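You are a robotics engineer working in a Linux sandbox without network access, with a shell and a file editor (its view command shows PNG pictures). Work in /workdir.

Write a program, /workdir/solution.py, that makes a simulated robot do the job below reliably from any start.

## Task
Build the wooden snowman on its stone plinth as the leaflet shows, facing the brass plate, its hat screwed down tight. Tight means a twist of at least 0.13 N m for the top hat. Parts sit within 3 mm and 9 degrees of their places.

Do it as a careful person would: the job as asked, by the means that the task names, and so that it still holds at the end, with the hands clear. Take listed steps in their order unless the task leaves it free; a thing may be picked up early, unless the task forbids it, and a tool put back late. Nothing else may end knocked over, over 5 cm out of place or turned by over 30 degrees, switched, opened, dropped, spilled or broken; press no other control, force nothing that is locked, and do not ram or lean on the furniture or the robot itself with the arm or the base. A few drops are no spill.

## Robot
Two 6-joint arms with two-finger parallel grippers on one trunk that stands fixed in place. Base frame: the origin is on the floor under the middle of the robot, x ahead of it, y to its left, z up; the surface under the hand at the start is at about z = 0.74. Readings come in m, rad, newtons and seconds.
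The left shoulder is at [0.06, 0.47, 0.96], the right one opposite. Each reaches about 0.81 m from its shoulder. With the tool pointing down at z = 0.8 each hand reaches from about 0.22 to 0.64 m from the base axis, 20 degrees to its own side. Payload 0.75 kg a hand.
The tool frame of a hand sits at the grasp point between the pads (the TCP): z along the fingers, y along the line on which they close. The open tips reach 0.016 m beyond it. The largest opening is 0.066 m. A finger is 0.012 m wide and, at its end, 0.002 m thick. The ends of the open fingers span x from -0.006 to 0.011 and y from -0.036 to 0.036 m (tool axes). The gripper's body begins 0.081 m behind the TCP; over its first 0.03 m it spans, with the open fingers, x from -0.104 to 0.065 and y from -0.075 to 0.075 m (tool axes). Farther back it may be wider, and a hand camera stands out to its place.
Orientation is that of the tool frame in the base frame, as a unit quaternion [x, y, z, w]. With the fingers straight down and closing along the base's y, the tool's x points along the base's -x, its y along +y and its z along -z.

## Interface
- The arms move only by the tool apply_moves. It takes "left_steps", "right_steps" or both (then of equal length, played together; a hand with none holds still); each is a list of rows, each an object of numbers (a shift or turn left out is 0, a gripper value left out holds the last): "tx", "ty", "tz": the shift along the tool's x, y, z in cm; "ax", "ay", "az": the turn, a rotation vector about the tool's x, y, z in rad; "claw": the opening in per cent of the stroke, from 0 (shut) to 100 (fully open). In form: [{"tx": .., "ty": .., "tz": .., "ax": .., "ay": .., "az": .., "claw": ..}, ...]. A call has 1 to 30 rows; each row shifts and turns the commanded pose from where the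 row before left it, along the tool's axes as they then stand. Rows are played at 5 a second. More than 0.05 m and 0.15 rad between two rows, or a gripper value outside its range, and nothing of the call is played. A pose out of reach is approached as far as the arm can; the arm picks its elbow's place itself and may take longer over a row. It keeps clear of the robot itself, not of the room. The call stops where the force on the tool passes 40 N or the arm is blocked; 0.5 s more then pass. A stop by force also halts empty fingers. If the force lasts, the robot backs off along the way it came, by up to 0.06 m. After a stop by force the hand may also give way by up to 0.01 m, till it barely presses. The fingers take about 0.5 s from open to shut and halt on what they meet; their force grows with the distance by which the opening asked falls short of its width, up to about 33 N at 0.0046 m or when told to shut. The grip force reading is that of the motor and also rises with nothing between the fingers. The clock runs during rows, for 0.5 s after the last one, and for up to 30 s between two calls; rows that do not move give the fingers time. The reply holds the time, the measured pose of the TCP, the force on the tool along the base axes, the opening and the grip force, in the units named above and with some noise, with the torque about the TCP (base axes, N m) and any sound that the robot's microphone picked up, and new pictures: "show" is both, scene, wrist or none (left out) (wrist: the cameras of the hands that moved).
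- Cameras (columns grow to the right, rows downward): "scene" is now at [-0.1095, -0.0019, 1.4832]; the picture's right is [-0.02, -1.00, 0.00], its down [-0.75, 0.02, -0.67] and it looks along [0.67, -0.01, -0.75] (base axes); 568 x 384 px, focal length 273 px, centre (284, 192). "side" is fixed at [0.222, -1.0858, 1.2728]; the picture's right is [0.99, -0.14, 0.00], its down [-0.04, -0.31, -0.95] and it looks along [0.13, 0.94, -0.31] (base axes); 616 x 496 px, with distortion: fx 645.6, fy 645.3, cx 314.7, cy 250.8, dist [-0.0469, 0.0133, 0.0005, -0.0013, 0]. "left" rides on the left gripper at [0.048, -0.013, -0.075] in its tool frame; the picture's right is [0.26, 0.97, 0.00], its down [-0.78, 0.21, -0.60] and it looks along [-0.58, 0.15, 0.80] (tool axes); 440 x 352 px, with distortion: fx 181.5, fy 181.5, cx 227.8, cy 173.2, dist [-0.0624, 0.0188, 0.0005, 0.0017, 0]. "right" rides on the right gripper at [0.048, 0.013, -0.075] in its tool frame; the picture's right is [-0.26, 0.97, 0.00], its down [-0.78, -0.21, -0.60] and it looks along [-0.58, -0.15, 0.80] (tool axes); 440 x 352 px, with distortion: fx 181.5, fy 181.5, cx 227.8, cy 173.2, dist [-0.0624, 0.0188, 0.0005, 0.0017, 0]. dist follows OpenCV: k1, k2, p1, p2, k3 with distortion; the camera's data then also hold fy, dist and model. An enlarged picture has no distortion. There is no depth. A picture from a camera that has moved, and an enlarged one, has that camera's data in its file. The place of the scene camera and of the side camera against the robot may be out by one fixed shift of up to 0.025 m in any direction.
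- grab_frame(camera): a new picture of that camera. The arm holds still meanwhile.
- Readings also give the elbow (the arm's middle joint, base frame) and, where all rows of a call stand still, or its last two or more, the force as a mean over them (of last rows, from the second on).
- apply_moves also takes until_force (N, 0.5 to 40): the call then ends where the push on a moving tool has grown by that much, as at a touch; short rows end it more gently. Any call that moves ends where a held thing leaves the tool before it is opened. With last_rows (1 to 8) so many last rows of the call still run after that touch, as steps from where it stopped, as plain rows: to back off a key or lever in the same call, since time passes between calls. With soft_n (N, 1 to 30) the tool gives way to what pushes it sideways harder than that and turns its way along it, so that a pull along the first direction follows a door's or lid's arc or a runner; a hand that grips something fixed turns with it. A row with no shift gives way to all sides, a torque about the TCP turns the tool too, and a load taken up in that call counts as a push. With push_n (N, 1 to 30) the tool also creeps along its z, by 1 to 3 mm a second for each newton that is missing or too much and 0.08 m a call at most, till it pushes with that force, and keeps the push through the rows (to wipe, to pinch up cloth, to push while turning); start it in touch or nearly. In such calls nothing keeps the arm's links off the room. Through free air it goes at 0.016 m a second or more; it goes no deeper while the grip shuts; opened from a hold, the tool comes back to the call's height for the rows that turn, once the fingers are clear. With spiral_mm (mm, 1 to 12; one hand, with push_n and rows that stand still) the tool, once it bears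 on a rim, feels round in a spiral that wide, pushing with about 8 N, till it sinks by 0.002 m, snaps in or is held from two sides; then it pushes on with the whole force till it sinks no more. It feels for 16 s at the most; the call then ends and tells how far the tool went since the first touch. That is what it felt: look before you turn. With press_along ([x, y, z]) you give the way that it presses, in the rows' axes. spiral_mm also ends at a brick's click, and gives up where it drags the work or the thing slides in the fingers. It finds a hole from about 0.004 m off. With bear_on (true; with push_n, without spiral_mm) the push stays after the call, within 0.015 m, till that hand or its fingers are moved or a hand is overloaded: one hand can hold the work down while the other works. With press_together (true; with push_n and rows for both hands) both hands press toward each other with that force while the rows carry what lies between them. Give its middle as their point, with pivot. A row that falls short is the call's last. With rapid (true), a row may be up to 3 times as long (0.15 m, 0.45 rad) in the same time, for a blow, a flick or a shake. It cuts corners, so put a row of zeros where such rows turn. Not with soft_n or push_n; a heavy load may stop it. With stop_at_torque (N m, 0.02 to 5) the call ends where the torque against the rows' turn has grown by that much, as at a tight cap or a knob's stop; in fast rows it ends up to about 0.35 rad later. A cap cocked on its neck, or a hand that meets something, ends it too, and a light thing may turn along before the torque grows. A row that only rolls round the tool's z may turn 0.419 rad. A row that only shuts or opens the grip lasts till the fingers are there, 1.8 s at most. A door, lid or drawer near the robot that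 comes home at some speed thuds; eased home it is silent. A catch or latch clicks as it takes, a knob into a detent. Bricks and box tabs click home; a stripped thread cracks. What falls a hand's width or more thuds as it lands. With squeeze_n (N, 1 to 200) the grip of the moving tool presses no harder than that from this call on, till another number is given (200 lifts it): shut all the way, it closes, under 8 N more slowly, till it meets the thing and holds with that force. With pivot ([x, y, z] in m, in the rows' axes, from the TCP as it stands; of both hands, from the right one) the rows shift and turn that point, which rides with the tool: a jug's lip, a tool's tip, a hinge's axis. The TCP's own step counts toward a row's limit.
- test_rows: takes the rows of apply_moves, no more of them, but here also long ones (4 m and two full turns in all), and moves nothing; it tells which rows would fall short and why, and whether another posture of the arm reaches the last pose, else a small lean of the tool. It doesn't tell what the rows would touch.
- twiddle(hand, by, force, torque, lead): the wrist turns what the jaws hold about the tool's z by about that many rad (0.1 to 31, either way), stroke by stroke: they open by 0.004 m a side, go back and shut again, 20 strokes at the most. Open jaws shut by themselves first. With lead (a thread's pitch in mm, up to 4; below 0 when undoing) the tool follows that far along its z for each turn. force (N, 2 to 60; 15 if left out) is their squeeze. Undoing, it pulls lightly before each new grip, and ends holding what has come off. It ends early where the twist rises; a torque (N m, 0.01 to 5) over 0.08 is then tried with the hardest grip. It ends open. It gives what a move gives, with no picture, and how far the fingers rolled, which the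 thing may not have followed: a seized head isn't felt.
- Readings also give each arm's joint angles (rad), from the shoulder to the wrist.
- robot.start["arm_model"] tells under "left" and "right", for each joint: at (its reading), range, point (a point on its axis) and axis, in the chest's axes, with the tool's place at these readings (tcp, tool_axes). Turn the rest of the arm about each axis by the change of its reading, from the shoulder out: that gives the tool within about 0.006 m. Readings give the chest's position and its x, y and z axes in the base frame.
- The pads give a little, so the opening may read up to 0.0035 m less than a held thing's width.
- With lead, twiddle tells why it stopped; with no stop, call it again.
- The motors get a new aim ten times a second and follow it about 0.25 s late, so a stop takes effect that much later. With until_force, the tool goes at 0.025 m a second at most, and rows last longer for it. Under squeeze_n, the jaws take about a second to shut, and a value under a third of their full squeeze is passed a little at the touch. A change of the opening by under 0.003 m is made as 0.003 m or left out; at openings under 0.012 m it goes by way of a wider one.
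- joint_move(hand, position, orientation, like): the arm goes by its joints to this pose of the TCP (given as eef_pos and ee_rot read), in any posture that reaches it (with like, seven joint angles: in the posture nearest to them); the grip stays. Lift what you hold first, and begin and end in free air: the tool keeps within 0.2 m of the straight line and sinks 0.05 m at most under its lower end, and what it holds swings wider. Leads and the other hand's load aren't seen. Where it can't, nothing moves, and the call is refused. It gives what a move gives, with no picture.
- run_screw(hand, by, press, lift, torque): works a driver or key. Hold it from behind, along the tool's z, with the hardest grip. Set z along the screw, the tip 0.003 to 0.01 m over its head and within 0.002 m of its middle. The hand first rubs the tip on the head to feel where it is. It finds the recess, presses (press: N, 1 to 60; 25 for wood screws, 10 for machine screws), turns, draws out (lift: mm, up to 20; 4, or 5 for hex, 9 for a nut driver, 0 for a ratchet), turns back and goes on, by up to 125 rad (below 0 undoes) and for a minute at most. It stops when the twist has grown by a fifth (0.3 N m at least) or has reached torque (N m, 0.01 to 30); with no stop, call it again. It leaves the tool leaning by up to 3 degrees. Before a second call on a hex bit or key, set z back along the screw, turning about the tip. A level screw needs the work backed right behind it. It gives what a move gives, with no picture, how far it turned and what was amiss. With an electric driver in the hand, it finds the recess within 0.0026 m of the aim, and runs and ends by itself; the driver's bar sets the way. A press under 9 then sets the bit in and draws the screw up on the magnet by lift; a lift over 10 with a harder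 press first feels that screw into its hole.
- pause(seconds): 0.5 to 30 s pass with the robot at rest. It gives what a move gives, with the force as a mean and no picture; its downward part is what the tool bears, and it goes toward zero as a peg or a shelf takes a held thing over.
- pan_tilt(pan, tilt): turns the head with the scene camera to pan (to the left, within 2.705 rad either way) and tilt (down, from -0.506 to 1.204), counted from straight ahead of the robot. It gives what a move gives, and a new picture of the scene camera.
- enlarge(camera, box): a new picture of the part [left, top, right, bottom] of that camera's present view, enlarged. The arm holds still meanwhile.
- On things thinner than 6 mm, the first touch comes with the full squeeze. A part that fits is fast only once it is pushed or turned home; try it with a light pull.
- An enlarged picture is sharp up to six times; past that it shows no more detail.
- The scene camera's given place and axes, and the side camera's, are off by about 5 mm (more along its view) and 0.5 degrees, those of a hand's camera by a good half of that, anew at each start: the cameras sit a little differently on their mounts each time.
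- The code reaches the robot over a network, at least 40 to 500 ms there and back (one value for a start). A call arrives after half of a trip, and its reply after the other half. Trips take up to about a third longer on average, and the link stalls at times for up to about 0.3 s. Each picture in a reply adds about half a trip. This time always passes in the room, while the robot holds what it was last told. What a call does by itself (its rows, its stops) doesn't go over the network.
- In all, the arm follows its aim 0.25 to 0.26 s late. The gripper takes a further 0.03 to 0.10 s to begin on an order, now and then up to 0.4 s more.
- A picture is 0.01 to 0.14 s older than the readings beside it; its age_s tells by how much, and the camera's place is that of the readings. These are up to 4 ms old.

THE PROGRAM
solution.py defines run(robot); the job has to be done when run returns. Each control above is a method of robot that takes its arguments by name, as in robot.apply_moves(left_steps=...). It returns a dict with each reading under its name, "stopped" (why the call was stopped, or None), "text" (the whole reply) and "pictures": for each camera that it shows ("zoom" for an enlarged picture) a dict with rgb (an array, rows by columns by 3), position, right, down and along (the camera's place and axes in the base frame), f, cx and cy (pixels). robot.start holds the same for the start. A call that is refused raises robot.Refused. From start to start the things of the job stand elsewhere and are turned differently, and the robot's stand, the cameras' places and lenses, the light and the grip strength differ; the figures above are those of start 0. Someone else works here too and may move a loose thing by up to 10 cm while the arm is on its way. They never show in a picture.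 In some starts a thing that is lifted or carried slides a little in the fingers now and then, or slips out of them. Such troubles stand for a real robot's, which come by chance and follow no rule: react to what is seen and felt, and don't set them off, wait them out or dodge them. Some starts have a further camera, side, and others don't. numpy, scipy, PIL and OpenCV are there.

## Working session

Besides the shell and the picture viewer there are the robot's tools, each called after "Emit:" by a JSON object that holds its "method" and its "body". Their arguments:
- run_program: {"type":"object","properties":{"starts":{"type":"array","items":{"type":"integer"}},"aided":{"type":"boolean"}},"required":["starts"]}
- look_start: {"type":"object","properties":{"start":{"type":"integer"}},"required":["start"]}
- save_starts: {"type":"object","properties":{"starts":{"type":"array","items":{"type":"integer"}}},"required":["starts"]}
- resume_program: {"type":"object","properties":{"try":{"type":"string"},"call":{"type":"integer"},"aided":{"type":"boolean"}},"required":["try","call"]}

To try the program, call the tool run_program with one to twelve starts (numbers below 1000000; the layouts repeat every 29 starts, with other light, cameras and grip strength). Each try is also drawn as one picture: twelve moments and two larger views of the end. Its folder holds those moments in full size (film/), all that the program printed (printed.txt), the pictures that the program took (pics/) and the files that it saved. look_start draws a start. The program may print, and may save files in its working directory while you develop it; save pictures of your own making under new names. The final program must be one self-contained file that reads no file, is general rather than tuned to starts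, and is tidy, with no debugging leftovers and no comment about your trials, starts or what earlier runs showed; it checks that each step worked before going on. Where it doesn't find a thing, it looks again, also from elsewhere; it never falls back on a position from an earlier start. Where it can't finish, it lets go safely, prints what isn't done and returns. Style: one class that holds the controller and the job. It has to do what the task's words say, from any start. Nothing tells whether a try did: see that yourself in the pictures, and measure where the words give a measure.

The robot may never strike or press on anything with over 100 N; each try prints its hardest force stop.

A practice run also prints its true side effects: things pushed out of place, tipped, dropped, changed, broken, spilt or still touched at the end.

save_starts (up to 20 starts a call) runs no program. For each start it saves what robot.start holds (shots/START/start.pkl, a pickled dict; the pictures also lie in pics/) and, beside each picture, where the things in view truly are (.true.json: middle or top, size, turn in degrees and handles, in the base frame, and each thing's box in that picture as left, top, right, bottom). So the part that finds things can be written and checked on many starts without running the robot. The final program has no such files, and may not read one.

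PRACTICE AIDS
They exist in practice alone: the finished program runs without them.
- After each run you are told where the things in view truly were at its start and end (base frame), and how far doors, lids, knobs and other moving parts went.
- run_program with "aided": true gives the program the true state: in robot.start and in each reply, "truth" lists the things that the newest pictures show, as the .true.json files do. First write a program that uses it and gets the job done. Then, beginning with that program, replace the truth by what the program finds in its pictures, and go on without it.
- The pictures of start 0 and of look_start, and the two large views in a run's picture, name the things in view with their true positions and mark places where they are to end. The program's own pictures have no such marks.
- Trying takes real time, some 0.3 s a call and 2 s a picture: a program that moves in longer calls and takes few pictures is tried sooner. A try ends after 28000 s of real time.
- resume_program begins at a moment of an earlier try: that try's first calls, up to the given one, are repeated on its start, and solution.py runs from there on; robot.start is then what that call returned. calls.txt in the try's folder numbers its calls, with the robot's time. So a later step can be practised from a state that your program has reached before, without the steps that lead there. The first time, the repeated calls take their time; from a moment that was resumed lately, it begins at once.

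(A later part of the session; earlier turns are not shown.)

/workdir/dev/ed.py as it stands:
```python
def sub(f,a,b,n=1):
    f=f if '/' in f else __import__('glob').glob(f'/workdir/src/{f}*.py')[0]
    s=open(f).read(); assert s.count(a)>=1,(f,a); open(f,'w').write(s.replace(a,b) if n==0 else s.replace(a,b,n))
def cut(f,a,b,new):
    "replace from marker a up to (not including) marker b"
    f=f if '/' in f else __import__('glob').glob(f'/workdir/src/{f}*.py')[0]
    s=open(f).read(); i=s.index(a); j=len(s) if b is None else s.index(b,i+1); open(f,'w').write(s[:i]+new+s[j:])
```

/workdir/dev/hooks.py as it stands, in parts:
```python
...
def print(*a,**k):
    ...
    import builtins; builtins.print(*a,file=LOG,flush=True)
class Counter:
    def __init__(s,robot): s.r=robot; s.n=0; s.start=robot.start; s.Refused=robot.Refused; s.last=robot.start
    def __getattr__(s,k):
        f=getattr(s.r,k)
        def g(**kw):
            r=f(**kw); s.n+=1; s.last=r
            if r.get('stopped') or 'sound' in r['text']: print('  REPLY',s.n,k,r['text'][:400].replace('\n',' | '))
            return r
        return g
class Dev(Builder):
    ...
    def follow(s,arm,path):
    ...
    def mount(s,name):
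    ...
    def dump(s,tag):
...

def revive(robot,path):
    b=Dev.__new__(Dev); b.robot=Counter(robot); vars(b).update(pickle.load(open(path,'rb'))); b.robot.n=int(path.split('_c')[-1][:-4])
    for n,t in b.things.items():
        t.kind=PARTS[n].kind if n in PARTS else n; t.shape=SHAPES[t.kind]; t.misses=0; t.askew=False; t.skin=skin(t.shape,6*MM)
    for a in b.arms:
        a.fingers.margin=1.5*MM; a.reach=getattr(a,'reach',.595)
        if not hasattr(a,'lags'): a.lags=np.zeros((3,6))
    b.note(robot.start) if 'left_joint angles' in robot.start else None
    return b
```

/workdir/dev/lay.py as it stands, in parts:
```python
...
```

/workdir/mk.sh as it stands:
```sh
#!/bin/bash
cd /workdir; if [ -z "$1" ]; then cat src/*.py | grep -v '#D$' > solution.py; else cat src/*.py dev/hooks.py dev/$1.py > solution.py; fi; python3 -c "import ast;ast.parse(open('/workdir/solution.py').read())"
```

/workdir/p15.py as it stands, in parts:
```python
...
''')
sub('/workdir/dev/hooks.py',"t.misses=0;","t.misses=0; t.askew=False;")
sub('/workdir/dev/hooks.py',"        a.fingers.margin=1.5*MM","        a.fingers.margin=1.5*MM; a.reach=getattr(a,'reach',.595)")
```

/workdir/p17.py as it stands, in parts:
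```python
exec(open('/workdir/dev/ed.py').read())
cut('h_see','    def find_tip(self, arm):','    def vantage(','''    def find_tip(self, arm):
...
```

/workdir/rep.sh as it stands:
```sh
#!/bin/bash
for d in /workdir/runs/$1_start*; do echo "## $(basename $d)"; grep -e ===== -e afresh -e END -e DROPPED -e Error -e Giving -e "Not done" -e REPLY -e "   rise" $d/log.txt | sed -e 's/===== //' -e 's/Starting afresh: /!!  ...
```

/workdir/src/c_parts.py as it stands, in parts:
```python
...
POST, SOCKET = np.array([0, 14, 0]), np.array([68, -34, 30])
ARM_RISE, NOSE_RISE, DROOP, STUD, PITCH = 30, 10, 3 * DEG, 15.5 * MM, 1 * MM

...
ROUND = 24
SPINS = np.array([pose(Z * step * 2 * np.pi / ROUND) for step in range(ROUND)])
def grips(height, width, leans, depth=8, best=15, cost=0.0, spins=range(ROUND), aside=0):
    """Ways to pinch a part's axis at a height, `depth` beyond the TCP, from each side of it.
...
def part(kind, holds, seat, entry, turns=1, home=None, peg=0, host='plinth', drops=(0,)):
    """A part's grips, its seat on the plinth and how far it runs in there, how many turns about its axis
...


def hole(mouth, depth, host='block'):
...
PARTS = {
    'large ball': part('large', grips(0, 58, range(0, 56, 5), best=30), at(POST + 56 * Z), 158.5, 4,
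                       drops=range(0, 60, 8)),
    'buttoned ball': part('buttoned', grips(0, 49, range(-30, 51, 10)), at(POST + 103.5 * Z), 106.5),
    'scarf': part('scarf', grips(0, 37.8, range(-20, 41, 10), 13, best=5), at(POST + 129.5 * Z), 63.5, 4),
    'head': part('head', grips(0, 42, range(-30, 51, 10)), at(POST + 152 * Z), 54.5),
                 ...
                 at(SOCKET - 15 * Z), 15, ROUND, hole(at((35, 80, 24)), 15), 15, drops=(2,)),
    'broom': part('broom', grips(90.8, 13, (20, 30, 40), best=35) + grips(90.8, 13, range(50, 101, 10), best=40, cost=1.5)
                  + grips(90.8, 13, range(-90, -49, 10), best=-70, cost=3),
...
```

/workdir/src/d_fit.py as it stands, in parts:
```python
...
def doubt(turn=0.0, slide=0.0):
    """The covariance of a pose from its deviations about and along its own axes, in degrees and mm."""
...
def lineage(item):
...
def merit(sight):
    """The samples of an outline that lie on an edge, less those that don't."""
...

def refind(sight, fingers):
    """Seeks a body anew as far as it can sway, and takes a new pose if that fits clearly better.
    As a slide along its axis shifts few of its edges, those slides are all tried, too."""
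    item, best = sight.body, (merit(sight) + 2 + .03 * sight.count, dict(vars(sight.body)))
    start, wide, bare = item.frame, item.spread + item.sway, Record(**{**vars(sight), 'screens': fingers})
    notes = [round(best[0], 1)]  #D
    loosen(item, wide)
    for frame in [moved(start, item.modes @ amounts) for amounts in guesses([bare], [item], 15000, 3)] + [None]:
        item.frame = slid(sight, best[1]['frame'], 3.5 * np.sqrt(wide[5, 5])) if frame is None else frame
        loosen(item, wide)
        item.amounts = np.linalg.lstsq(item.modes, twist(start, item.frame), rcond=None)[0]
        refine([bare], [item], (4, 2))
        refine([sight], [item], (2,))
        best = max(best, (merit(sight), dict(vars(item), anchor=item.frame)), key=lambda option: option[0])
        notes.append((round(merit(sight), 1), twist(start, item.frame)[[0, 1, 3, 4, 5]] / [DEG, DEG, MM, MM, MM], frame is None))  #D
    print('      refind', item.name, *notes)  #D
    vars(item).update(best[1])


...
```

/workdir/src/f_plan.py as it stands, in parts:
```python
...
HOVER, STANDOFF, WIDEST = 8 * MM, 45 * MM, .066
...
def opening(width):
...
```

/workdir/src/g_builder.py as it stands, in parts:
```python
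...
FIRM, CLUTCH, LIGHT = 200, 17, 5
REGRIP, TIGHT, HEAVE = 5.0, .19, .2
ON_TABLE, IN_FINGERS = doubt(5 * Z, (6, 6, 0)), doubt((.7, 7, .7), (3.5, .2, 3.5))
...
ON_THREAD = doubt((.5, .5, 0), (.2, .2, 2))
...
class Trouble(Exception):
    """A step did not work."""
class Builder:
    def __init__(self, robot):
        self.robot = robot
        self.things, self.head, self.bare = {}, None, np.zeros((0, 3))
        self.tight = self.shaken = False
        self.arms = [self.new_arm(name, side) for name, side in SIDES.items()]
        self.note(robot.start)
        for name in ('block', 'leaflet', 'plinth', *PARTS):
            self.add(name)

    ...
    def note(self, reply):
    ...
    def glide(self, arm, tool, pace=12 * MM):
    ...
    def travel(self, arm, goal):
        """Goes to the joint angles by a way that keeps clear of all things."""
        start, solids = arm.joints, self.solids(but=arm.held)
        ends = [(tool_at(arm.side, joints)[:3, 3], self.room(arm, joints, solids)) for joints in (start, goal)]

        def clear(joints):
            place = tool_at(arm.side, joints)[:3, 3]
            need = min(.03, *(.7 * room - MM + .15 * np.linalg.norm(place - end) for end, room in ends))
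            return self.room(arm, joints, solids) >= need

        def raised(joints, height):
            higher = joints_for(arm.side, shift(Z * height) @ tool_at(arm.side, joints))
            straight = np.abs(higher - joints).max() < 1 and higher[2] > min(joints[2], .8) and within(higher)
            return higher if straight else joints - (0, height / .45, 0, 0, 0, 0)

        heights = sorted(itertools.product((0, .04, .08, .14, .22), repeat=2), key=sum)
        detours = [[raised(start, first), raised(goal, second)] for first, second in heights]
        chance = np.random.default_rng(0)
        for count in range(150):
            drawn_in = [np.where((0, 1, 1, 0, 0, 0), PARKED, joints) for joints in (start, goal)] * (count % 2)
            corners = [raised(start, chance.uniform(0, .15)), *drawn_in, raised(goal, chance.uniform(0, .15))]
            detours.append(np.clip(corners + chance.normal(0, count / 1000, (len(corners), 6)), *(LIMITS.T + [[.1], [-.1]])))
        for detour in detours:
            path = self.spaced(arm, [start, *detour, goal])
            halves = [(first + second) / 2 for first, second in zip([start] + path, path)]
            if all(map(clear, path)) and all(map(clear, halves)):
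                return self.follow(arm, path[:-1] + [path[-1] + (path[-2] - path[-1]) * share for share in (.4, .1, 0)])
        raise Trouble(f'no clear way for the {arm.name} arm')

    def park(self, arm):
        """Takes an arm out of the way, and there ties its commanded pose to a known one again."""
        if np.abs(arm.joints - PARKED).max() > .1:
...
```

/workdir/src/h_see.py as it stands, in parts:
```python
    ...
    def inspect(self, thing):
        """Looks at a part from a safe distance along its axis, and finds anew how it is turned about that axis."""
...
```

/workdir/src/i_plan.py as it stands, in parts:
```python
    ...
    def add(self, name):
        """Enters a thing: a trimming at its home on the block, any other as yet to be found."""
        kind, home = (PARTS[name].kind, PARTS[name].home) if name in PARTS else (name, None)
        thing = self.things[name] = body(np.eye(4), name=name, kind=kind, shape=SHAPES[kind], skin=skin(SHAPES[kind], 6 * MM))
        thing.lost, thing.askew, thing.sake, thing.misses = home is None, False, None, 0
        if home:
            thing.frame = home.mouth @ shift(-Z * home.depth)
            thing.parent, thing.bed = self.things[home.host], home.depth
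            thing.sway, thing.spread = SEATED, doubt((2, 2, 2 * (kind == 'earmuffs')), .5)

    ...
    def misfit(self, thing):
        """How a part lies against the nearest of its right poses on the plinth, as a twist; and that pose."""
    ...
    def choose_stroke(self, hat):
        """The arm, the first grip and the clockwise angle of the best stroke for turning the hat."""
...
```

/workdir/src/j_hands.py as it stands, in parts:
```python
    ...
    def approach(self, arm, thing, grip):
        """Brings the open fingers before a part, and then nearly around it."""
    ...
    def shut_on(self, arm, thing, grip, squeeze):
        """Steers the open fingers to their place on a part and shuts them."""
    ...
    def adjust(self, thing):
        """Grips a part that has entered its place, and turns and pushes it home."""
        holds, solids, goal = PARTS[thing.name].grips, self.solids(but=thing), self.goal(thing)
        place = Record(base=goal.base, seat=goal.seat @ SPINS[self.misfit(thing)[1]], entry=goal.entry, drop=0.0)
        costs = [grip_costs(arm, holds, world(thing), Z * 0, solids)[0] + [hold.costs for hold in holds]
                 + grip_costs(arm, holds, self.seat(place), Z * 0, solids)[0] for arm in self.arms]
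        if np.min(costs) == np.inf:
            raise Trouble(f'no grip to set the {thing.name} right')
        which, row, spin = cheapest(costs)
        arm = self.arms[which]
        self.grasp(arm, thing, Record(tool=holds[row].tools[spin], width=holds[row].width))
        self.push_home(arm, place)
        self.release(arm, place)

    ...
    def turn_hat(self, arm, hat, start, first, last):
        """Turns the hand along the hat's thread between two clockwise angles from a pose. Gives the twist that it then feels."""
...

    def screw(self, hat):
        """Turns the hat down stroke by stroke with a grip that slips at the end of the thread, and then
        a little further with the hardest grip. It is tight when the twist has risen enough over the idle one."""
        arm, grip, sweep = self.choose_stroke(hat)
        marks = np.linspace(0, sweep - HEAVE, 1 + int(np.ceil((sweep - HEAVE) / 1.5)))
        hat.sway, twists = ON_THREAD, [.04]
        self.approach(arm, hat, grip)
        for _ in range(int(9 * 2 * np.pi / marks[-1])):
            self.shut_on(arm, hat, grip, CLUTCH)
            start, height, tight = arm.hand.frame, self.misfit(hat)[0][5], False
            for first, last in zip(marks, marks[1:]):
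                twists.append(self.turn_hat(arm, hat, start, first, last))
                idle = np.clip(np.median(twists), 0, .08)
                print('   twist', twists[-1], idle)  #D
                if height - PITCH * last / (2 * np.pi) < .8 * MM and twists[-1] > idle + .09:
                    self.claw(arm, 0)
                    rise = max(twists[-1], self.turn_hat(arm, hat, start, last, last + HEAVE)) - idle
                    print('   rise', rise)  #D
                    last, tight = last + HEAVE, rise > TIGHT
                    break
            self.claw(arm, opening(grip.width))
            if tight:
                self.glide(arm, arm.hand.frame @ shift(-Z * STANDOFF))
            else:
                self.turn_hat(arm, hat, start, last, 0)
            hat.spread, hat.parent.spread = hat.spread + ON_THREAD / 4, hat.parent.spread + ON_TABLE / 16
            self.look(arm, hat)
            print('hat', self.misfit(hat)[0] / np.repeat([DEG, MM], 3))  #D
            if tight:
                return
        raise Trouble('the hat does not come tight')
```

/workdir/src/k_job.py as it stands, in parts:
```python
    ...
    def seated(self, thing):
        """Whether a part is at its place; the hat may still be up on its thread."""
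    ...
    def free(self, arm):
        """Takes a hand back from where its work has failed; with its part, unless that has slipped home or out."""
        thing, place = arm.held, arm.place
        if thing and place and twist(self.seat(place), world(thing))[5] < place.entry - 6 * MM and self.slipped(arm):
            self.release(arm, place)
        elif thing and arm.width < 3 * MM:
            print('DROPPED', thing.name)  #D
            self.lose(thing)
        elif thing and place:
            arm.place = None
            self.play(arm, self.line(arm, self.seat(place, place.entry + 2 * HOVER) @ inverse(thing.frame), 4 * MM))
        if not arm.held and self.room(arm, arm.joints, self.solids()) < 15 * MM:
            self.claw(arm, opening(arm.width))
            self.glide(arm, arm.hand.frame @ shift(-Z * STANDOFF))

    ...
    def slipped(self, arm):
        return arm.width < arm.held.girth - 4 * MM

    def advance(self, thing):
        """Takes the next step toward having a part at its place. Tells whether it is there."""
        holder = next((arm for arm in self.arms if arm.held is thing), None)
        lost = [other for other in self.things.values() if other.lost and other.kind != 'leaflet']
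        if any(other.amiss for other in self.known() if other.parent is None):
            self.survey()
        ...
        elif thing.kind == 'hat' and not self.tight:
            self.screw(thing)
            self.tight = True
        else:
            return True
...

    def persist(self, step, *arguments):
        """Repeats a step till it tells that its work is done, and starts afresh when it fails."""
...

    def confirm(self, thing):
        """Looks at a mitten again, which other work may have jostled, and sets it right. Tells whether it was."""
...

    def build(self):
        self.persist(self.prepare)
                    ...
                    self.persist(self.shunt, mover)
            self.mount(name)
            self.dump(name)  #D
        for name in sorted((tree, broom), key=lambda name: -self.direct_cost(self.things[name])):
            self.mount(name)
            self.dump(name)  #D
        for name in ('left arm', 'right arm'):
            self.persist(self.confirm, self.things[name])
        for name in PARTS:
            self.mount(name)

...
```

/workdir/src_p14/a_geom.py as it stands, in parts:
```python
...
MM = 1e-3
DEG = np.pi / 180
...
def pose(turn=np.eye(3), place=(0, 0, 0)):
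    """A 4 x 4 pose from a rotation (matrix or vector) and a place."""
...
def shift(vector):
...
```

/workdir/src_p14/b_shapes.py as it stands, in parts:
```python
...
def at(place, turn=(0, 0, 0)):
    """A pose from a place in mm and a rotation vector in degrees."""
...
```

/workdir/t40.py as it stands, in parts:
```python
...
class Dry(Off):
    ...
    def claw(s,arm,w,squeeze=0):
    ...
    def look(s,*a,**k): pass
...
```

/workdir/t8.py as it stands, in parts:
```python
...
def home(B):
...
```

```bash
cd /workdir; grep -l DROPPED runs/*/log.txt; grep -c "left the tool" runs/*/log.txt | grep -v ":0"; cp -r src src_p17; cat > p18.py <<'EOF'
exec(open('/workdir/dev/ed.py').read())
# 1 refind
sub('d_','''def refind(sight, fingers):
    """Seeks a body anew as far as it can sway, and takes a new pose if that fits clearly better.
    As a slide along its axis shifts few of its edges, those slides are all tried, too."""
    item, best = sight.body, (merit(sight) + 2 + .03 * sight.count, dict(vars(sight.body)))
''','''def refind(sight, sights, fingers):
    """Seeks a body anew as far as it can sway, and takes a new pose if that fits it and its riders clearly better.
    As a slide along its axis shifts few of its edges, those slides are all tried, too."""
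    item = sight.body
    group = [other for other in sights if any(link is item for link in lineage(other.body))]
    lead = 2 + .03 * sight.count + 10 * (item.kind in ('plinth', 'block', 'large'))
    best = (sum(map(merit, group)) + lead, dict(vars(item)))
''')
sub('d_',"best = max(best, (merit(sight), dict(","best = max(best, (sum(map(merit, group)), dict(")
sub('d_',"notes.append((round(merit(sight), 1)","notes.append((round(sum(map(merit, group)), 1)")
sub('h_see',"refind(sight, fingers)","refind(sight, sights, fingers)")
# 2 command tie
sub('g_','''                return self.follow(arm, path[:-1] + [path[-1] + (path[-2] - path[-1]) * share for share in (.4, .1, 0)])
''','''                self.follow(arm, path[:-1] + [path[-1] + (path[-2] - path[-1]) * share for share in (.4, .1, 0)])
                if np.abs(arm.joints - goal).max() > .018:
                    arm.command = arm.command + arm.joints - goal
                return
''')
sub('g_','''"""Goes to the joint angles by a way that keeps clear of all things."""''','''"""Goes to the joint angles by a way that keeps clear of all things.
        To end farther off than the joints can stick means that the commanded pose isn't the one reckoned."""''')
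# 3 broom
cut('c_',"    'broom': part(","}\nUPRIGHT","""    'broom': part('broom', grips(50, 5.8, range(40, 101, 10), 9, best=55) + grips(90.8, 13, (20, 30, 40), best=35, cost=2)
                  + grips(90.8, 13, range(50, 101, 10), best=50, cost=7) + grips(90.8, 13, range(-90, -49, 10), best=-70, cost=7),
                  at(SOCKET * (-1, 1, 1) - 18 * Z), 18, ROUND, hole(at((-35, 80, 24)), 18), 84, drops=(2,)),
""")
sub('k_',"arm.width < 3 * MM","arm.width < 1.5 * MM")
sub('k_',"return arm.width < arm.held.girth - 4 * MM","return arm.width < max(arm.held.girth - 4 * MM, 1.5 * MM)")
# 4 mittens
sub('j_','''        """Grips a part that has entered its place, and turns and pushes it home."""
        holds, solids, goal = PARTS[thing.name].grips, self.solids(but=thing), self.goal(thing)
        place = Record(base=goal.base, seat=goal.seat @ SPINS[self.misfit(thing)[1]], entry=goal.entry, drop=0.0)
''','''        """Grips a part that has entered its place, and turns and pushes it home.
        A mitten is turned a little past its place, against the way that it has rolled."""
        holds, solids, goal = PARTS[thing.name].grips, self.solids(but=thing), self.goal(thing)
        off, turn = self.misfit(thing)
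        if thing.kind == 'arm':
            thing.trim = np.clip(thing.trim - np.sign(off[2]) * DEG, -2 * DEG, 2 * DEG)
        place = Record(base=goal.base, seat=goal.seat @ SPINS[turn] @ pose(Z * thing.trim), entry=goal.entry, drop=0.0)
''')
sub('i_',"thing.lost, thing.askew, thing.sake, thing.misses = home is None, False, None, 0","thing.lost, thing.askew, thing.sake, thing.misses, thing.trim = home is None, False, None, 0, 0.0")
cut('k_',"    def confirm(","    def build(",'''    def confirm(self):
        """Gives the mittens time to roll in their loose holes, looks at them and sets them right. Tells whether both were."""
        self.note(self.robot.pause(seconds=30))
        self.rounds += 1
        mittens = [self.things[name] for name in ('left arm', 'right arm')]
        for thing in mittens:
            thing.spread = thing.spread + doubt(8 * Z)
            self.inspect(thing)
        rolled = [thing for thing in mittens if not self.seated(thing)]
        for thing in rolled:
            self.mount(thing.name)
        return not rolled or self.rounds > 8

''')
sub('k_','''            self.mount(name)
            self.dump(name)  #D
        for name in sorted''','''            self.mount(name)
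            if name == 'right arm':
                self.persist(self.confirm)
            self.dump(name)  #D
        for name in sorted''')
sub('k_','''        for name in ('left arm', 'right arm'):
            self.persist(self.confirm, self.things[name])
''','''        self.persist(self.confirm)
''')
sub('g_',"self.tight = self.shaken = False","self.tight, self.shaken, self.screwed, self.rounds = False, False, 0.0, 0")
# 5 hat
cut('j_',"    def screw(",None,'''    def screw(self, hat):
        """Turns the hat down stroke by stroke with a grip that slips at the end of the thread, and then
        a little further with the hardest grip. It is tight when the twist has risen enough over the idle one."""
        arm, grip, sweep = self.choose_stroke(hat)
        marks = np.linspace(0, sweep - HEAVE, 1 + int(np.ceil((sweep - HEAVE) / 1.1)))
        hat.sway, twists = ON_THREAD, [.04]
        self.approach(arm, hat, grip)
        while self.screwed < 2 * THREAD:
            self.shut_on(arm, hat, grip, CLUTCH)
            start, tight = arm.hand.frame, False
            for first, last in zip(marks, marks[1:]):
                twists.append(self.turn_hat(arm, hat, start, first, last))
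                self.screwed += last - first
                idle = np.clip(np.median(twists), 0, .08)
                print('   twist', twists[-1], idle, self.screwed)  #D
                if self.screwed > .7 * THREAD and twists[-1] > idle + .09:
                    self.claw(arm, 0)
                    rise = max(twists[-1], self.turn_hat(arm, hat, start, last, last + HEAVE)) - idle
                    print('   rise', rise)  #D
                    last, tight = last + HEAVE, rise > TIGHT
                    break
            self.claw(arm, opening(grip.width))
            height = 0 if tight else max(self.misfit(hat)[0][5] - PITCH * last / (2 * np.pi), 0)
            hat.frame = hat.frame @ shift(Z * (height - self.misfit(hat)[0][5]))
            if tight:
                self.tight = True
                self.glide(arm, arm.hand.frame @ shift(-Z * STANDOFF))
            else:
                self.turn_hat(arm, hat, start, last, 0)
            hat.spread, hat.parent.spread = hat.spread + ON_THREAD / 4, hat.parent.spread + ON_TABLE / 16
            self.look(arm, hat)
            print('hat', self.misfit(hat)[0] / np.repeat([DEG, MM], 3))  #D
            if tight:
                return
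        raise Trouble('the hat does not come tight')

''')
sub('k_',"""            self.screw(thing)
            self.tight = True
""","""            self.screw(thing)
""")
sub('c_',"ARM_RISE, NOSE_RISE, DROOP, STUD, PITCH = 30, 10, 3 * DEG, 15.5 * MM, 1 * MM","ARM_RISE, NOSE_RISE, DROOP = 30, 10, 3 * DEG\nSTUD, PITCH, THREAD = 15.5 * MM, 1 * MM, 4.5 * 2 * np.pi")
sub('/workdir/dev/hooks.py',"t.misses=0;","t.misses=0; t.trim=0.;")
sub('/workdir/dev/hooks.py',"    b.note(robot.start) if","    b.rounds=getattr(b,'rounds',0); b.screwed=getattr(b,'screwed',0.)\n    b.note(robot.start) if")
EOF
python3 p18.py; ./mk.sh full; cat t27.py | head -30; timeout 550 python3 t28.py "range(0,10)" > o1.txt & cd /workdir; timeout 550 python3 t28.py "range(10,20)" > o2.txt; wait; cat o1.txt o2.txt
```

```text
runs/035_start5/log.txt:1
runs/036_start36/log.txt:1
runs/039_start34/log.txt:1
__name__='x'; exec(open('t26.py').read()); del print
def upto(st,name,move=None):
    b=scene(st,move)
    for n in PARTS:
        t=b.things[n]
        if n==name: return b,t
        g=b.goal(t); t.lost=False; t.parent=g.base; t.frame=g.seat; t.bed=g.entry
for st,name in ((1,'broom'),(13,'broom'),(7,'hat')):
    b,t=upto(st,name); holds=PARTS[name].grips; solids=b.solids(but=t); g=b.goal(t)
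    print(st,name,world(t)[:3,3],b.seat(g)[:3,3],heading(b.things['plinth'].frame)/DEG)
    for arm in b.arms:
        run=world(t)[:3,2]*(t.bed+HOVER)
        print(arm.name,'take ',grip_costs(arm.side,holds,world(t),run,solids)[0].min(1))
        print(arm.name,'leave',b.leave_costs(arm,holds,g,solids)[0].min(1))
        print(arm.name,'reach',np.array([strain(arm.side,b.seat(g)@h.tools).min() for h in holds]))
0 2.6l50 0.6l40 1.3l10 0.1l20 3.8r80 6.8r30 0.0r30 2.1r40 0.7l20 [6.9, 0.2] 43
1 4.4r30 1.0r30 7.0l0 5.1l10 4.1r90 0.0r20 2.7r60 1.5r30 3.5r40 [0.2, 6.9] 52
2 2.6l50 0.5l30 0.8l10 0.0l20 4.3r90 0.4r30 0.3l30 2.3r50 0.6l15 [0.3, 1.0] 45
3 2.6l50 0.6l30 0.8l0 0.0l20 4.2r90 0.0r20 1.4l30 2.5r20 0.9l20 [0.3, 5.0] 43
4 3.3r55 5.6l20 3.7r40 1.4l40 4.4r90 0.0r20 1.8r60 1.5r30 1.4r25 [0.2, 1.1] 39
5 2.6l50 0.5l30 0.9l10 1.5l20 9.9r90 0.4r30 0.3l30 2.7r50 0.5l5 [0.3, 0.6] 32
6 2.6l50 0.6l30 0.6l0 0.1l20 4.2r90 0.2r10 1.1l30 1.9r40 0.4l5 [0.2, 1.0] 45
7 2.6l50 0.6l30 1.3l10 2.5l20 2.8r80 0.2r20 5.7r30 2.1r50 6.5l40 [0.2, 1.3] 33
8 4.2l35 0.6l40 1.6l20 0.2l30 2.7r80 0.1r20 6.0r30 1.6r20 1.0l25 [0.2, 1.8] 39
9 2.6l50 0.5l30 0.6l0 0.0l10 5.1r80 0.2r30 0.4l30 2.4r50 0.9l20 [0.2, 0.6] 34
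10 3.1l50 0.5l30 0.6l0 0.0l10 4.2r90 0.0r20 1.1l30 1.8r30 0.5l10 [0.3, 1.2] 47
11 2.7l50 0.6l30 1.6l20 0.4l30 4.2r90 0.1r20 [broom for hat 9.5 [ 0.04 -0.03]] 1.4l40 2.3r50 3.4r35 [0.2, 0.6] 70
12 2.6l50 0.5l30 0.5l0 0.4l20 4.6l90 6.9r20 0.8r30 6.9r20 0.4l5 [2.6, 1.0] 52
13 3.5l55 1.2l40 2.9l30 0.9l40 3.4r80 0.0r30 1.7r60 1.5r30 2.9l35 [0.2, 7.6] 35
14 2.6l50 0.5l30 1.1l10 0.3l20 4.9l90 0.1r20 7.0l30 1.8r30 0.7l15 [1.1, 1.1] 35
15 2.6l50 1.0l40 1.6l20 4.4l50 4.4r90 0.1r20 0.9l30 1.8r40 3.7r40 [0.2, 3.4] 22
16 2.8l55 1.2l40 1.3l10 0.1l20 4.9r80 7.6r20 0.0r20 2.4r30 0.7l15 [0.4, 0.4] 44
17 2.6l50 0.7l30 1.4l20 0.3l30 4.1r80 6.7r30 0.0r30 2.8r60 0.8l20 [1.6, 0.2] 37
18 2.7l50 6.8l40 2.2l20 0.3l30 2.3r70 0.0r20 6.4r40 1.3r20 1.1l25 [0.2, 1.0] 40
19 2.6l50 0.5l30 0.8l10 0.2l20 4.6r90 0.2r30 0.4l30 2.1r50 0.5l10 [0.2, 1.5] 47
```

```bash
cd /workdir; python3 - <<'EOF'
exec(open('/workdir/dev/ed.py').read())
sub('j_',"""                if self.screwed > .7 * THREAD and twists[-1] > idle + .09:
""","""                overdue = self.screwed > 1.2 * THREAD and last == marks[-1]
                if overdue or self.screwed > .7 * THREAD and twists[-1] > idle + .09:
""")
sub('/workdir/dev/hooks.py',"if r.get('stopped') or 'sound' in r['text']: print('  REPLY',s.n,k,r['text'][:400].replace('\\n',' | '))","""odd=[l for l in r['text'].split('\\n') if not l.startswith(('time','left_','right_','chest','head pan')) and l.strip()]
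            key=''.join(c for c in ' '.join(odd) if c.isalpha())[:60]
            if r.get('stopped') or 'sound' in r['text'] or key not in SEEN: print('  REPLY',s.n,k,' | '.join(odd)[:400]); SEEN.add(key)""")
sub('/workdir/dev/hooks.py',"class Counter:","SEEN=set()\nclass Counter:")
EOF
./mk.sh full
```

```text
(no output)
```

Emit:
{"method": "run_program", "body": {"starts": [40,35,38,42]}}

```text
start 40: the program ran to its end; ended at 1190 s after 753 calls; force stops 0; side effects: none; picture: runs/043_start40/film.png
truly, at the start (base frame, m): stone plinth middle [0.429, 0.042, 0.834], turned -96.0 degrees; large snowball middle [0.445, 0.217, 0.766], turned 98.0 degrees; buttoned snowball middle [0.353, 0.224, 0.762], turned 76.0 degrees; snowman head middle [0.586, 0.227, 0.758], turned -113.0 degrees; scarf ring middle [0.464, 0.317, 0.744], turned -92.0 degrees; earmuff band middle [0.447, -0.157, 0.783], turned -81.0 degrees; carrot nose middle [0.312, -0.144, 0.788], turned -80.0 degrees; mitten arm middle [0.391, -0.131, 0.784], turned -81.0 degrees; mitten arm middle [0.402, -0.2, 0.784], turned -81.0 degrees; toy broom middle [0.492, -0.115, 0.806], turned -80.0 degrees; tall fir tree middle [0.506, -0.183, 0.798], turned -81.0 degrees; top hat middle [0.553, -0.013, 0.756], turned -111.0 degrees; trimmings block middle [0.421, -0.161, 0.771], turned -81.0 degrees
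truly, at the end (base frame, m): stone plinth middle [0.429, 0.042, 0.834], turned -96.0 degrees; large snowball middle [0.443, 0.04, 0.798], turned 85.0 degrees; buttoned snowball middle [0.442, 0.04, 0.845], turned -96.0 degrees; snowman head middle [0.443, 0.04, 0.894], turned -96.0 degrees; scarf ring middle [0.442, 0.04, 0.871], turned -6.0 degrees; earmuff band middle [0.443, 0.04, 0.9], turned -96.0 degrees; carrot nose middle [0.411, 0.044, 0.899], turned -99.0 degrees; mitten arm middle [0.447, 0.078, 0.866], turned -113.0 degrees; mitten arm middle [0.438, 0.002, 0.866], turned -89.0 degrees; toy broom middle [0.402, -0.206, 0.812], turned -68.0 degrees; tall fir tree middle [0.505, -0.182, 0.798], turned -81.0 degrees; top hat middle [0.62, 0.012, 0.756], turned -110.0 degrees; big white pom-pom middle [0.58, -0.507, 0.778], turned -90.0 degrees; big green pom-pom middle [0.58, -0.573, 0.778], turned -90.0 degrees

start 35: the program ran to its end; ended at 647 s after 357 calls; force stops 0; side effects: wreath block1 was pushed out of place; picture: runs/043_start35/film.png
truly, at the start (base frame, m): stone plinth middle [0.358, 0.1, 0.834], turned -93.0 degrees; large snowball middle [0.574, 0.369, 0.766], turned -8.0 degrees; buttoned snowball middle [0.317, 0.273, 0.762], turned -177.0 degrees; snowman head middle [0.505, 0.128, 0.758], turned -53.0 degrees; scarf ring middle [0.444, 0.368, 0.744], turned 175.0 degrees; earmuff band middle [0.432, -0.093, 0.783], turned -92.0 degrees; carrot nose middle [0.303, -0.053, 0.788], turned -92.0 degrees; mitten arm middle [0.383, -0.056, 0.784], turned -92.0 degrees; mitten arm middle [0.38, -0.126, 0.784], turned -92.0 degrees; toy broom middle [0.485, -0.061, 0.806], turned -92.0 degrees;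 tall fir tree middle [0.485, -0.13, 0.798], turned -92.0 degrees; top hat middle [0.475, 0.295, 0.756], turned 135.0 degrees; trimmings block middle [0.406, -0.092, 0.771], turned -92.0 degrees; leaflet middle [0.706, 0.09, 0.873], turned -102.0 degrees; big white pom-pom middle [0.53, -0.457, 0.778], turned -90.0 degrees
truly, at the end (base frame, m): stone plinth middle [0.358, 0.1, 0.834], turned -93.0 degrees; large snowball middle [0.372, 0.099, 0.798], turned 87.0 degrees; buttoned snowball middle [0.372, 0.099, 0.846], turned -93.0 degrees; snowman head middle [0.505, 0.128, 0.758], turned -53.0 degrees; scarf ring middle [0.372, 0.099, 0.872], turned -2.0 degrees; earmuff band middle [0.432, -0.093, 0.783], turned -92.0 degrees; carrot nose middle [0.303, -0.053, 0.788], turned -92.0 degrees; mitten arm middle [0.383, -0.056, 0.784], turned -92.0 degrees; mitten arm middle [0.38, -0.126, 0.784], turned -92.0 degrees; toy broom middle [0.485, -0.061, 0.806], turned -92.0 degrees; tall fir tree middle [0.485, -0.13, 0.798], turned -92.0 degrees; top hat middle [0.475, 0.295, 0.756], turned 135.0 degrees; big white pom-pom middle [0.599, -0.463, 0.778], turned -88.0 degrees; big green pom-pom middle [0.6, -0.528, 0.778], turned -93.0 degrees

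start 38: the program ran to its end; ended at 1517 s after 776 calls; force stops 0; side effects: none; picture: runs/043_start38/film.png
truly, at the start (base frame, m): stone plinth middle [0.363, 0.113, 0.834], turned -76.0 degrees; large snowball middle [0.415, 0.4, 0.766], turned -172.0 degrees; buttoned snowball middle [0.281, 0.383, 0.762], turned -9.0 degrees; snowman head middle [0.516, 0.19, 0.758], turned -17.0 degrees; scarf ring middle [0.415, 0.276, 0.744], turned 92.0 degrees; earmuff band middle [0.389, -0.106, 0.783], turned -70.0 degrees; carrot nose middle [0.255, -0.118, 0.788], turned -70.0 degrees; mitten arm middle [0.329, -0.091, 0.784], turned -70.0 degrees; mitten arm middle [0.354, -0.157, 0.784], turned -70.0 degrees; toy broom middle [0.426, -0.057, 0.806], turned -70.0 degrees; tall fir tree middle [0.452, -0.121, 0.798], turned -70.0 degrees; top hat middle [0.622, 0.255, 0.756], turned 131.0 degrees; trimmings block middle [0.365, -0.115, 0.771], turned -70.0 degrees; leaflet middle [0.692, -0.017, 0.873], turned -83.0 degrees
truly, at the end (base frame, m): stone plinth middle [0.363, 0.113, 0.834], turned -76.0 degrees; large snowball middle [0.377, 0.116, 0.798], turned 13.0 degrees; buttoned snowball middle [0.377, 0.116, 0.845], turned -76.0 degrees; snowman head middle [0.377, 0.116, 0.894], turned -77.0 degrees; scarf ring middle [0.377, 0.116, 0.871], turned -76.0 degrees; earmuff band middle [0.377, 0.116, 0.9], turned -77.0 degrees; carrot nose middle [0.346, 0.109, 0.899], turned -83.0 degrees; mitten arm middle [0.368, 0.153, 0.866], turned -83.0 degrees; mitten arm middle [0.387, 0.079, 0.866], turned -69.0 degrees; toy broom middle [0.314, 0.171, 0.814], turned -149.0 degrees; tall fir tree middle [0.346, 0.039, 0.806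], turned 58.0 degrees; top hat middle [0.377, 0.116, 0.932], turned 20.0 degrees; big white pom-pom middle [0.53, -0.457, 0.778], turned -90.0 degrees; big green pom-pom middle [0.53, -0.523, 0.778], turned -90.0 degrees; big red pom-pom middle [0.595, -0.457, 0.778], turned -90.0 degrees; big white pom-pom middle [0.595, -0.523, 0.778], turned -90.0 degrees

start 42: the program ran to its end; ended at 1226 s after 738 calls; force stops 0; side effects: none; picture: runs/043_start42/film.png
truly, at the start (base frame, m): stone plinth middle [0.366, -0.08, 0.834], turned 179.0 degrees; large snowball middle [0.318, 0.103, 0.766], turned 33.0 degrees; buttoned snowball middle [0.431, 0.08, 0.762], turned -127.0 degrees; snowman head middle [0.368, 0.198, 0.758], turned -70.0 degrees; scarf ring middle [0.524, 0.134, 0.744], turned -11.0 degrees; earmuff band middle [0.447, -0.309, 0.783], turned -76.0 degrees; carrot nose middle [0.312, -0.306, 0.788], turned -76.0 degrees; mitten arm middle [0.389, -0.287, 0.784], turned -76.0 degrees; mitten arm middle [0.406, -0.355, 0.784], turned -76.0 degrees; toy broom middle [0.49, -0.264, 0.806], turned -76.0 degrees; tall fir tree middle [0.508, -0.331, 0.798], turned -76.0 degrees; top hat middle [0.522, -0.015, 0.756], turned -54.0 degrees; trimmings block middle [0.422, -0.315, 0.771], turned -76.0 degrees; leaflet middle [0.676, -0.057, 0.873], turned -89.0 degrees; big white pom-pom middle [0.53, -0.657, 0.778], turned -90.0 degrees; big red pom-pom middle [0.595, -0.657, 0.778], turned -90.0 degrees
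truly, at the end (base frame, m): stone plinth middle [0.366, -0.08, 0.834], turned 179.0 degrees; large snowball middle [0.367, -0.094, 0.798], turned 89.0 degrees; buttoned snowball middle [0.366, -0.094, 0.846], turned 180.0 degrees; snowman head middle [0.366, -0.094, 0.894], turned 179.0 degrees; scarf ring middle [0.366, -0.094, 0.871], turned -90.0 degrees; earmuff band middle [0.359, 0.125, 0.751], turned -91.0 degrees; carrot nose middle [0.366, -0.062, 0.899], turned 179.0 degrees; mitten arm middle [0.405, -0.094, 0.866], turned -179.0 degrees; mitten arm middle [0.328, -0.093, 0.866], turned -178.0 degrees; toy broom middle [0.485, -0.264, 0.806], turned -76.0 degrees; tall fir tree middle [0.505, -0.33, 0.798], turned -76.0 degrees; top hat middle [0.522, -0.015, 0.756], turned -54.0 degrees; trimmings block middle [0.419, -0.316, 0.771], turned -76.0 degrees; big white pom-pom middle [0.53, -0.657, 0.778], turned -90.0 degrees
```

```bash
cd /workdir; ./rep.sh 043 | cut -c1-260
```

```text
## 043_start35
     REPLY 1 apply_moves left joints allow a turn about the tool's z of: [2.967, -2.967]
     REPLY 2 joint_move 
     REPLY 3 apply_moves right joints allow a turn about the tool's z of: [2.967, -2.967]
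     REPLY 6 enlarge 4.00 times; it has an f, cx and cy of its own
large@c buttoned@c scarf@c head@c 
   !! the head is not where it was.
   !! the head is not where it was.
   !! the head is not where it was.
   !! the fingers do not get around the head.
   !! the head is not where it was.
   !! the head is not where it was.
   !! the head is not where it was.
   !! the head is not where it was.
   Giving up: the head is not where it was.
   Not done: the head is not at its place; the nose is not at its place; the left arm is not at its place; the right arm is not at its place; the earmuff
   END 480.5077118873596 357 ['head', 'nose', 'left arm', 'right arm', 'earmuffs', 'hat', 'tree', 'broom'] False
   pokes missed: 0
## 043_start38
     REPLY 1 apply_moves left joints allow a turn about the tool's z of: [2.967, -2.967]
     REPLY 2 joint_move 
     REPLY 3 apply_moves right joints allow a turn about the tool's z of: [2.967, -2.967]
     REPLY 6 enlarge 4.00 times; it has an f, cx and cy of its own
large@c buttoned@c scarf@c head@c nose@c 
   !! the nose is not where it was.
left@c right@c earmuffs@c hat@c 
      rise 0.2788416388698405
broom@c tree@c 
   END 1119.4344930648804 776 [] True
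   pokes missed: 0
## 043_start40
     REPLY 1 apply_moves left joints allow a turn about the tool's z of: [2.967, -2.967]
     REPLY 2 joint_move 
     REPLY 3 apply_moves right joints allow a turn about the tool's z of: [2.967, -2.967]
     REPLY 6 enlarge 4.00 times; it has an f, cx and cy of its own
large@c buttoned@c scarf@c head@c nose@c 
   MEND []
   MEND []
   MEND []
   MEND []
   MEND []
   !! the nose is not where it was.
   !! the nose is not where it was.
left@c right@c earmuffs@c hat@c 
   !! the hat is not where it was.
   !! no grip for the hat.
   !! no grip for the hat.
   !! no grip for the hat.
   !! no grip for the hat.
   !! no grip for the hat.
   !! no grip for the hat.
   !! no grip for the hat.
   Giving up: no grip for the hat.
   Not done: the hat is not at its place; the tree is not at its place; the broom is not at its place; the hat is not screwed tight.
   END 927.1490058898926 753 ['hat', 'tree', 'broom'] False
   pokes missed: 5
## 043_start42
     REPLY 1 apply_moves left joints allow a turn about the tool's z of: [2.967, -2.967]
     REPLY 2 joint_move 
     REPLY 3 apply_moves right joints allow a turn about the tool's z of: [2.967, -2.967]
     REPLY 6 enlarge 4.00 times; it has an f, cx and cy of its own
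large@c buttoned@c scarf@c head@c nose@c 
   MEND []
left@c right@c earmuffs@c 
   MEND []
   MEND []
   MEND []
   !! the earmuffs does not go in.
   !! the earmuffs is nowhere to be seen.
   !! the earmuffs is nowhere to be seen.
   !! the earmuffs is nowhere to be seen.
   !! the earmuffs is nowhere to be seen.
   !! the earmuffs is nowhere to be seen.
   !! the earmuffs is nowhere to be seen.
   !! the earmuffs is nowhere to be seen.
   Giving up: the earmuffs is nowhere to be seen.
   Not done: the earmuffs is not at its place; the hat is not at its place; the tree is not at its place; the broom is not at its place; the hat is not s
   END 919.4517338275909 738 ['earmuffs', 'hat', 'tree', 'broom'] False
   pokes missed: 4
```

```bash
cd /workdir; sed -i 's/sed -e .s\/===== \/\/./grep -v -e "joints allow" -e "REPLY 2 joint_move" -e "times; it has" | sed -e '"'"'s\/===== \/\/'"'"'/; s/\$(NF-2)/$(NF-2)/' rep.sh; cat rep.sh; grep -n -A75 "===== head" runs/043_start35/log.txt | grep -v 'joints off' | cut -c1-210 | head -90
```

```text
#!/bin/bash
for d in /workdir/runs/$1_start*; do echo "## $(basename $d)"; grep -e ===== -e afresh -e END -e DROPPED -e Error -e Giving -e "Not done" -e REPLY -e "   rise" $d/log.txt | grep -v -e "joints allow" -e "REPLY 2 joint_move" -e "times; it has" | sed -e 's/===== //' -e 's/Starting afresh: /!! /' -e 's/ | left_eef.*//' | awk '/ c [0-9]+ t/{if(!($1$2 in s)){printf "%s ",$1"@"$(NF-2)}; s[$1$2]=1; next}{print "\n   " substr($0,1,150)}' | grep -v '^$'; echo "   pokes missed: $(grep -c MEND $d/log.txt)"; done
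168:===== head c 157 t 
171-  [61 c164] head:61/0.56 [-0.03 -0.05  0.04 -0.17  0.69  0.13]
172-      refind head -14.3 -3.2 [  0.     0.   -13.21 -10.04   0.  ] False
173-  [62 c165] head:153/0.44 [ 0.22  0.1  -0.52 10.34 -5.4   2.34]
174-inspect head [  0.     0.    -0.21 -12.99 -10.1    0.  ] 0.8384422799108727
175-PLAN head 6.052242396091666 right 19.999999999999993 0.042
177-  [63 c168] head:68/0.56 [-0.05  0.05 -0.11  0.99 -0.42 -0.08]
178-approach [ 1.46  0.59  0.12 -1.93 -9.54  3.65]
180-  [64 c170] head:82/0.40 [-0.74  0.05 -0.55  6.68  6.49  1.16]
182-  [65 c172] head:86/0.38 [-0.03  0.1  -0.09 -0.05 -0.86  0.4 ]
183-Starting afresh: the head is not where it was.
184-
187-      refind head -1.2 21.8 [ 0.    0.   17.13  4.73  0.  ] False
188-  [66 c189] block:312/0.96 leafle:231/0.84 plinth:413/0.91 head:61/0.69 hat:86/1.00 [0. 0. 0. 0. 0. 0.]
190-  [67 c193] head:59/0.59 [0. 0. 0. 0. 0. 0.]
191-      refind head 1.7 5.0 [  0.     0.    -3.47 -12.58   0.  ] False
192-  [68 c194] head:134/0.51 [ 0.42  0.56 -0.75  7.78 -8.83 -0.65]
193-inspect head [  0.     0.    -4.97  -3.79 -13.24   0.  ] 1.0447344945962138
194-PLAN head 6.063687444402295 right 19.999999999999993 0.042
196-  [69 c197] head:72/0.43 [-0.   -0.06 -0.19  0.27 -0.35  0.12]
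197-approach [ 0.11  0.07  0.41 -2.37 -3.19 -0.69]
199-      refind head -3.7 -2.3 [ 0.    0.   -5.29 -8.49  0.  ] False
200-  [70 c199] head:75/0.39 [-0.22 -0.11 -0.3   1.79  2.67 -0.48]
201-Starting afresh: the head is not where it was.
202-
205-      refind head -3.1 21.1 [ 0.    0.    4.87 13.8   0.  ] False
206-  [71 c216] block:311/0.97 leafle:231/0.84 plinth:411/0.91 head:66/0.61 hat:87/1.00 [0. 0. 0. 0. 0. 0.]
208-  [72 c220] head:57/0.63 [0. 0. 0. 0. 0. 0.]
209-  [73 c221] head:151/0.42 [ 0.5   0.74 -0.74  9.54 -9.05 -0.52]
210-inspect head [ 0.    0.    3.   -0.47 -0.2   0.  ] 0.9117399018174198
211-PLAN head 6.074007349436578 right 19.999999999999993 0.042
213-  [74 c224] head:77/0.36 [-0.02  0.25  0.33  0.65  0.03 -1.61]
214-Starting afresh: the head is not where it was.
215-
217-  [75 c239] block:311/0.96 leafle:231/0.84 plinth:413/0.91 head:63/0.63 hat:87/1.00 [0. 0. 0. 0. 0. 0.]
219-  [76 c243] head:55/0.73 [0. 0. 0. 0. 0. 0.]
220-      refind head -5.5 0.9 [  0.     0.     0.13 -12.25   0.  ] False
221-  [77 c244] head:165/0.48 [-0.78  0.04  0.82 -3.83 13.91 -0.59]
222-inspect head [  0.     0.   -30.9   -0.65 -11.15   0.  ] 0.9840017469338285
223-PLAN head 6.074506723432282 right 19.999999999999993 0.042
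225-  [78 c247] head:83/0.52 [-0.03 -0.28 -0.52 -0.11 -0.37  2.61]
226-approach [ 0.7   0.8  -1.75 13.21  5.65  5.87]
228-      refind head -0.4 5.7 [ 0.    0.    9.45 -6.89  0.  ] False
229-  [79 c249] head:74/0.51 [ 0.82  1.11  0.41  2.68 -9.25  5.09]
231-      refind head -4.8 10.9 [ 0.    0.   20.24  1.4   0.  ] True
232-  [80 c251] head:78/0.63 [ 0.02 -0.01 -0.05  0.25  0.09 -0.11]
234-      refind head -1.1 10.3 [ 0.    0.   22.07  1.71  0.  ] False
235-  [81 c253] head:79/0.65 [ 0.02  0.06  0.17  0.79 -0.35  0.1 ]
237-  [82 c255] head:79/0.41 [ 0.03  0.06  0.15  1.06 -0.39 -0.02]
239-      refind head -2.7 -1.1 [ 0.    0.   19.15  0.86  0.  ] True
240-  [83 c257] head:79/0.44 [-0.   -0.03 -0.2  -0.57  0.67 -0.31]
241-take off 3 [ 0.6   1.21 -2.16] [-12.85  -6.23  23.7 ]
242-Starting afresh: the fingers do not get around the head.
243-
```

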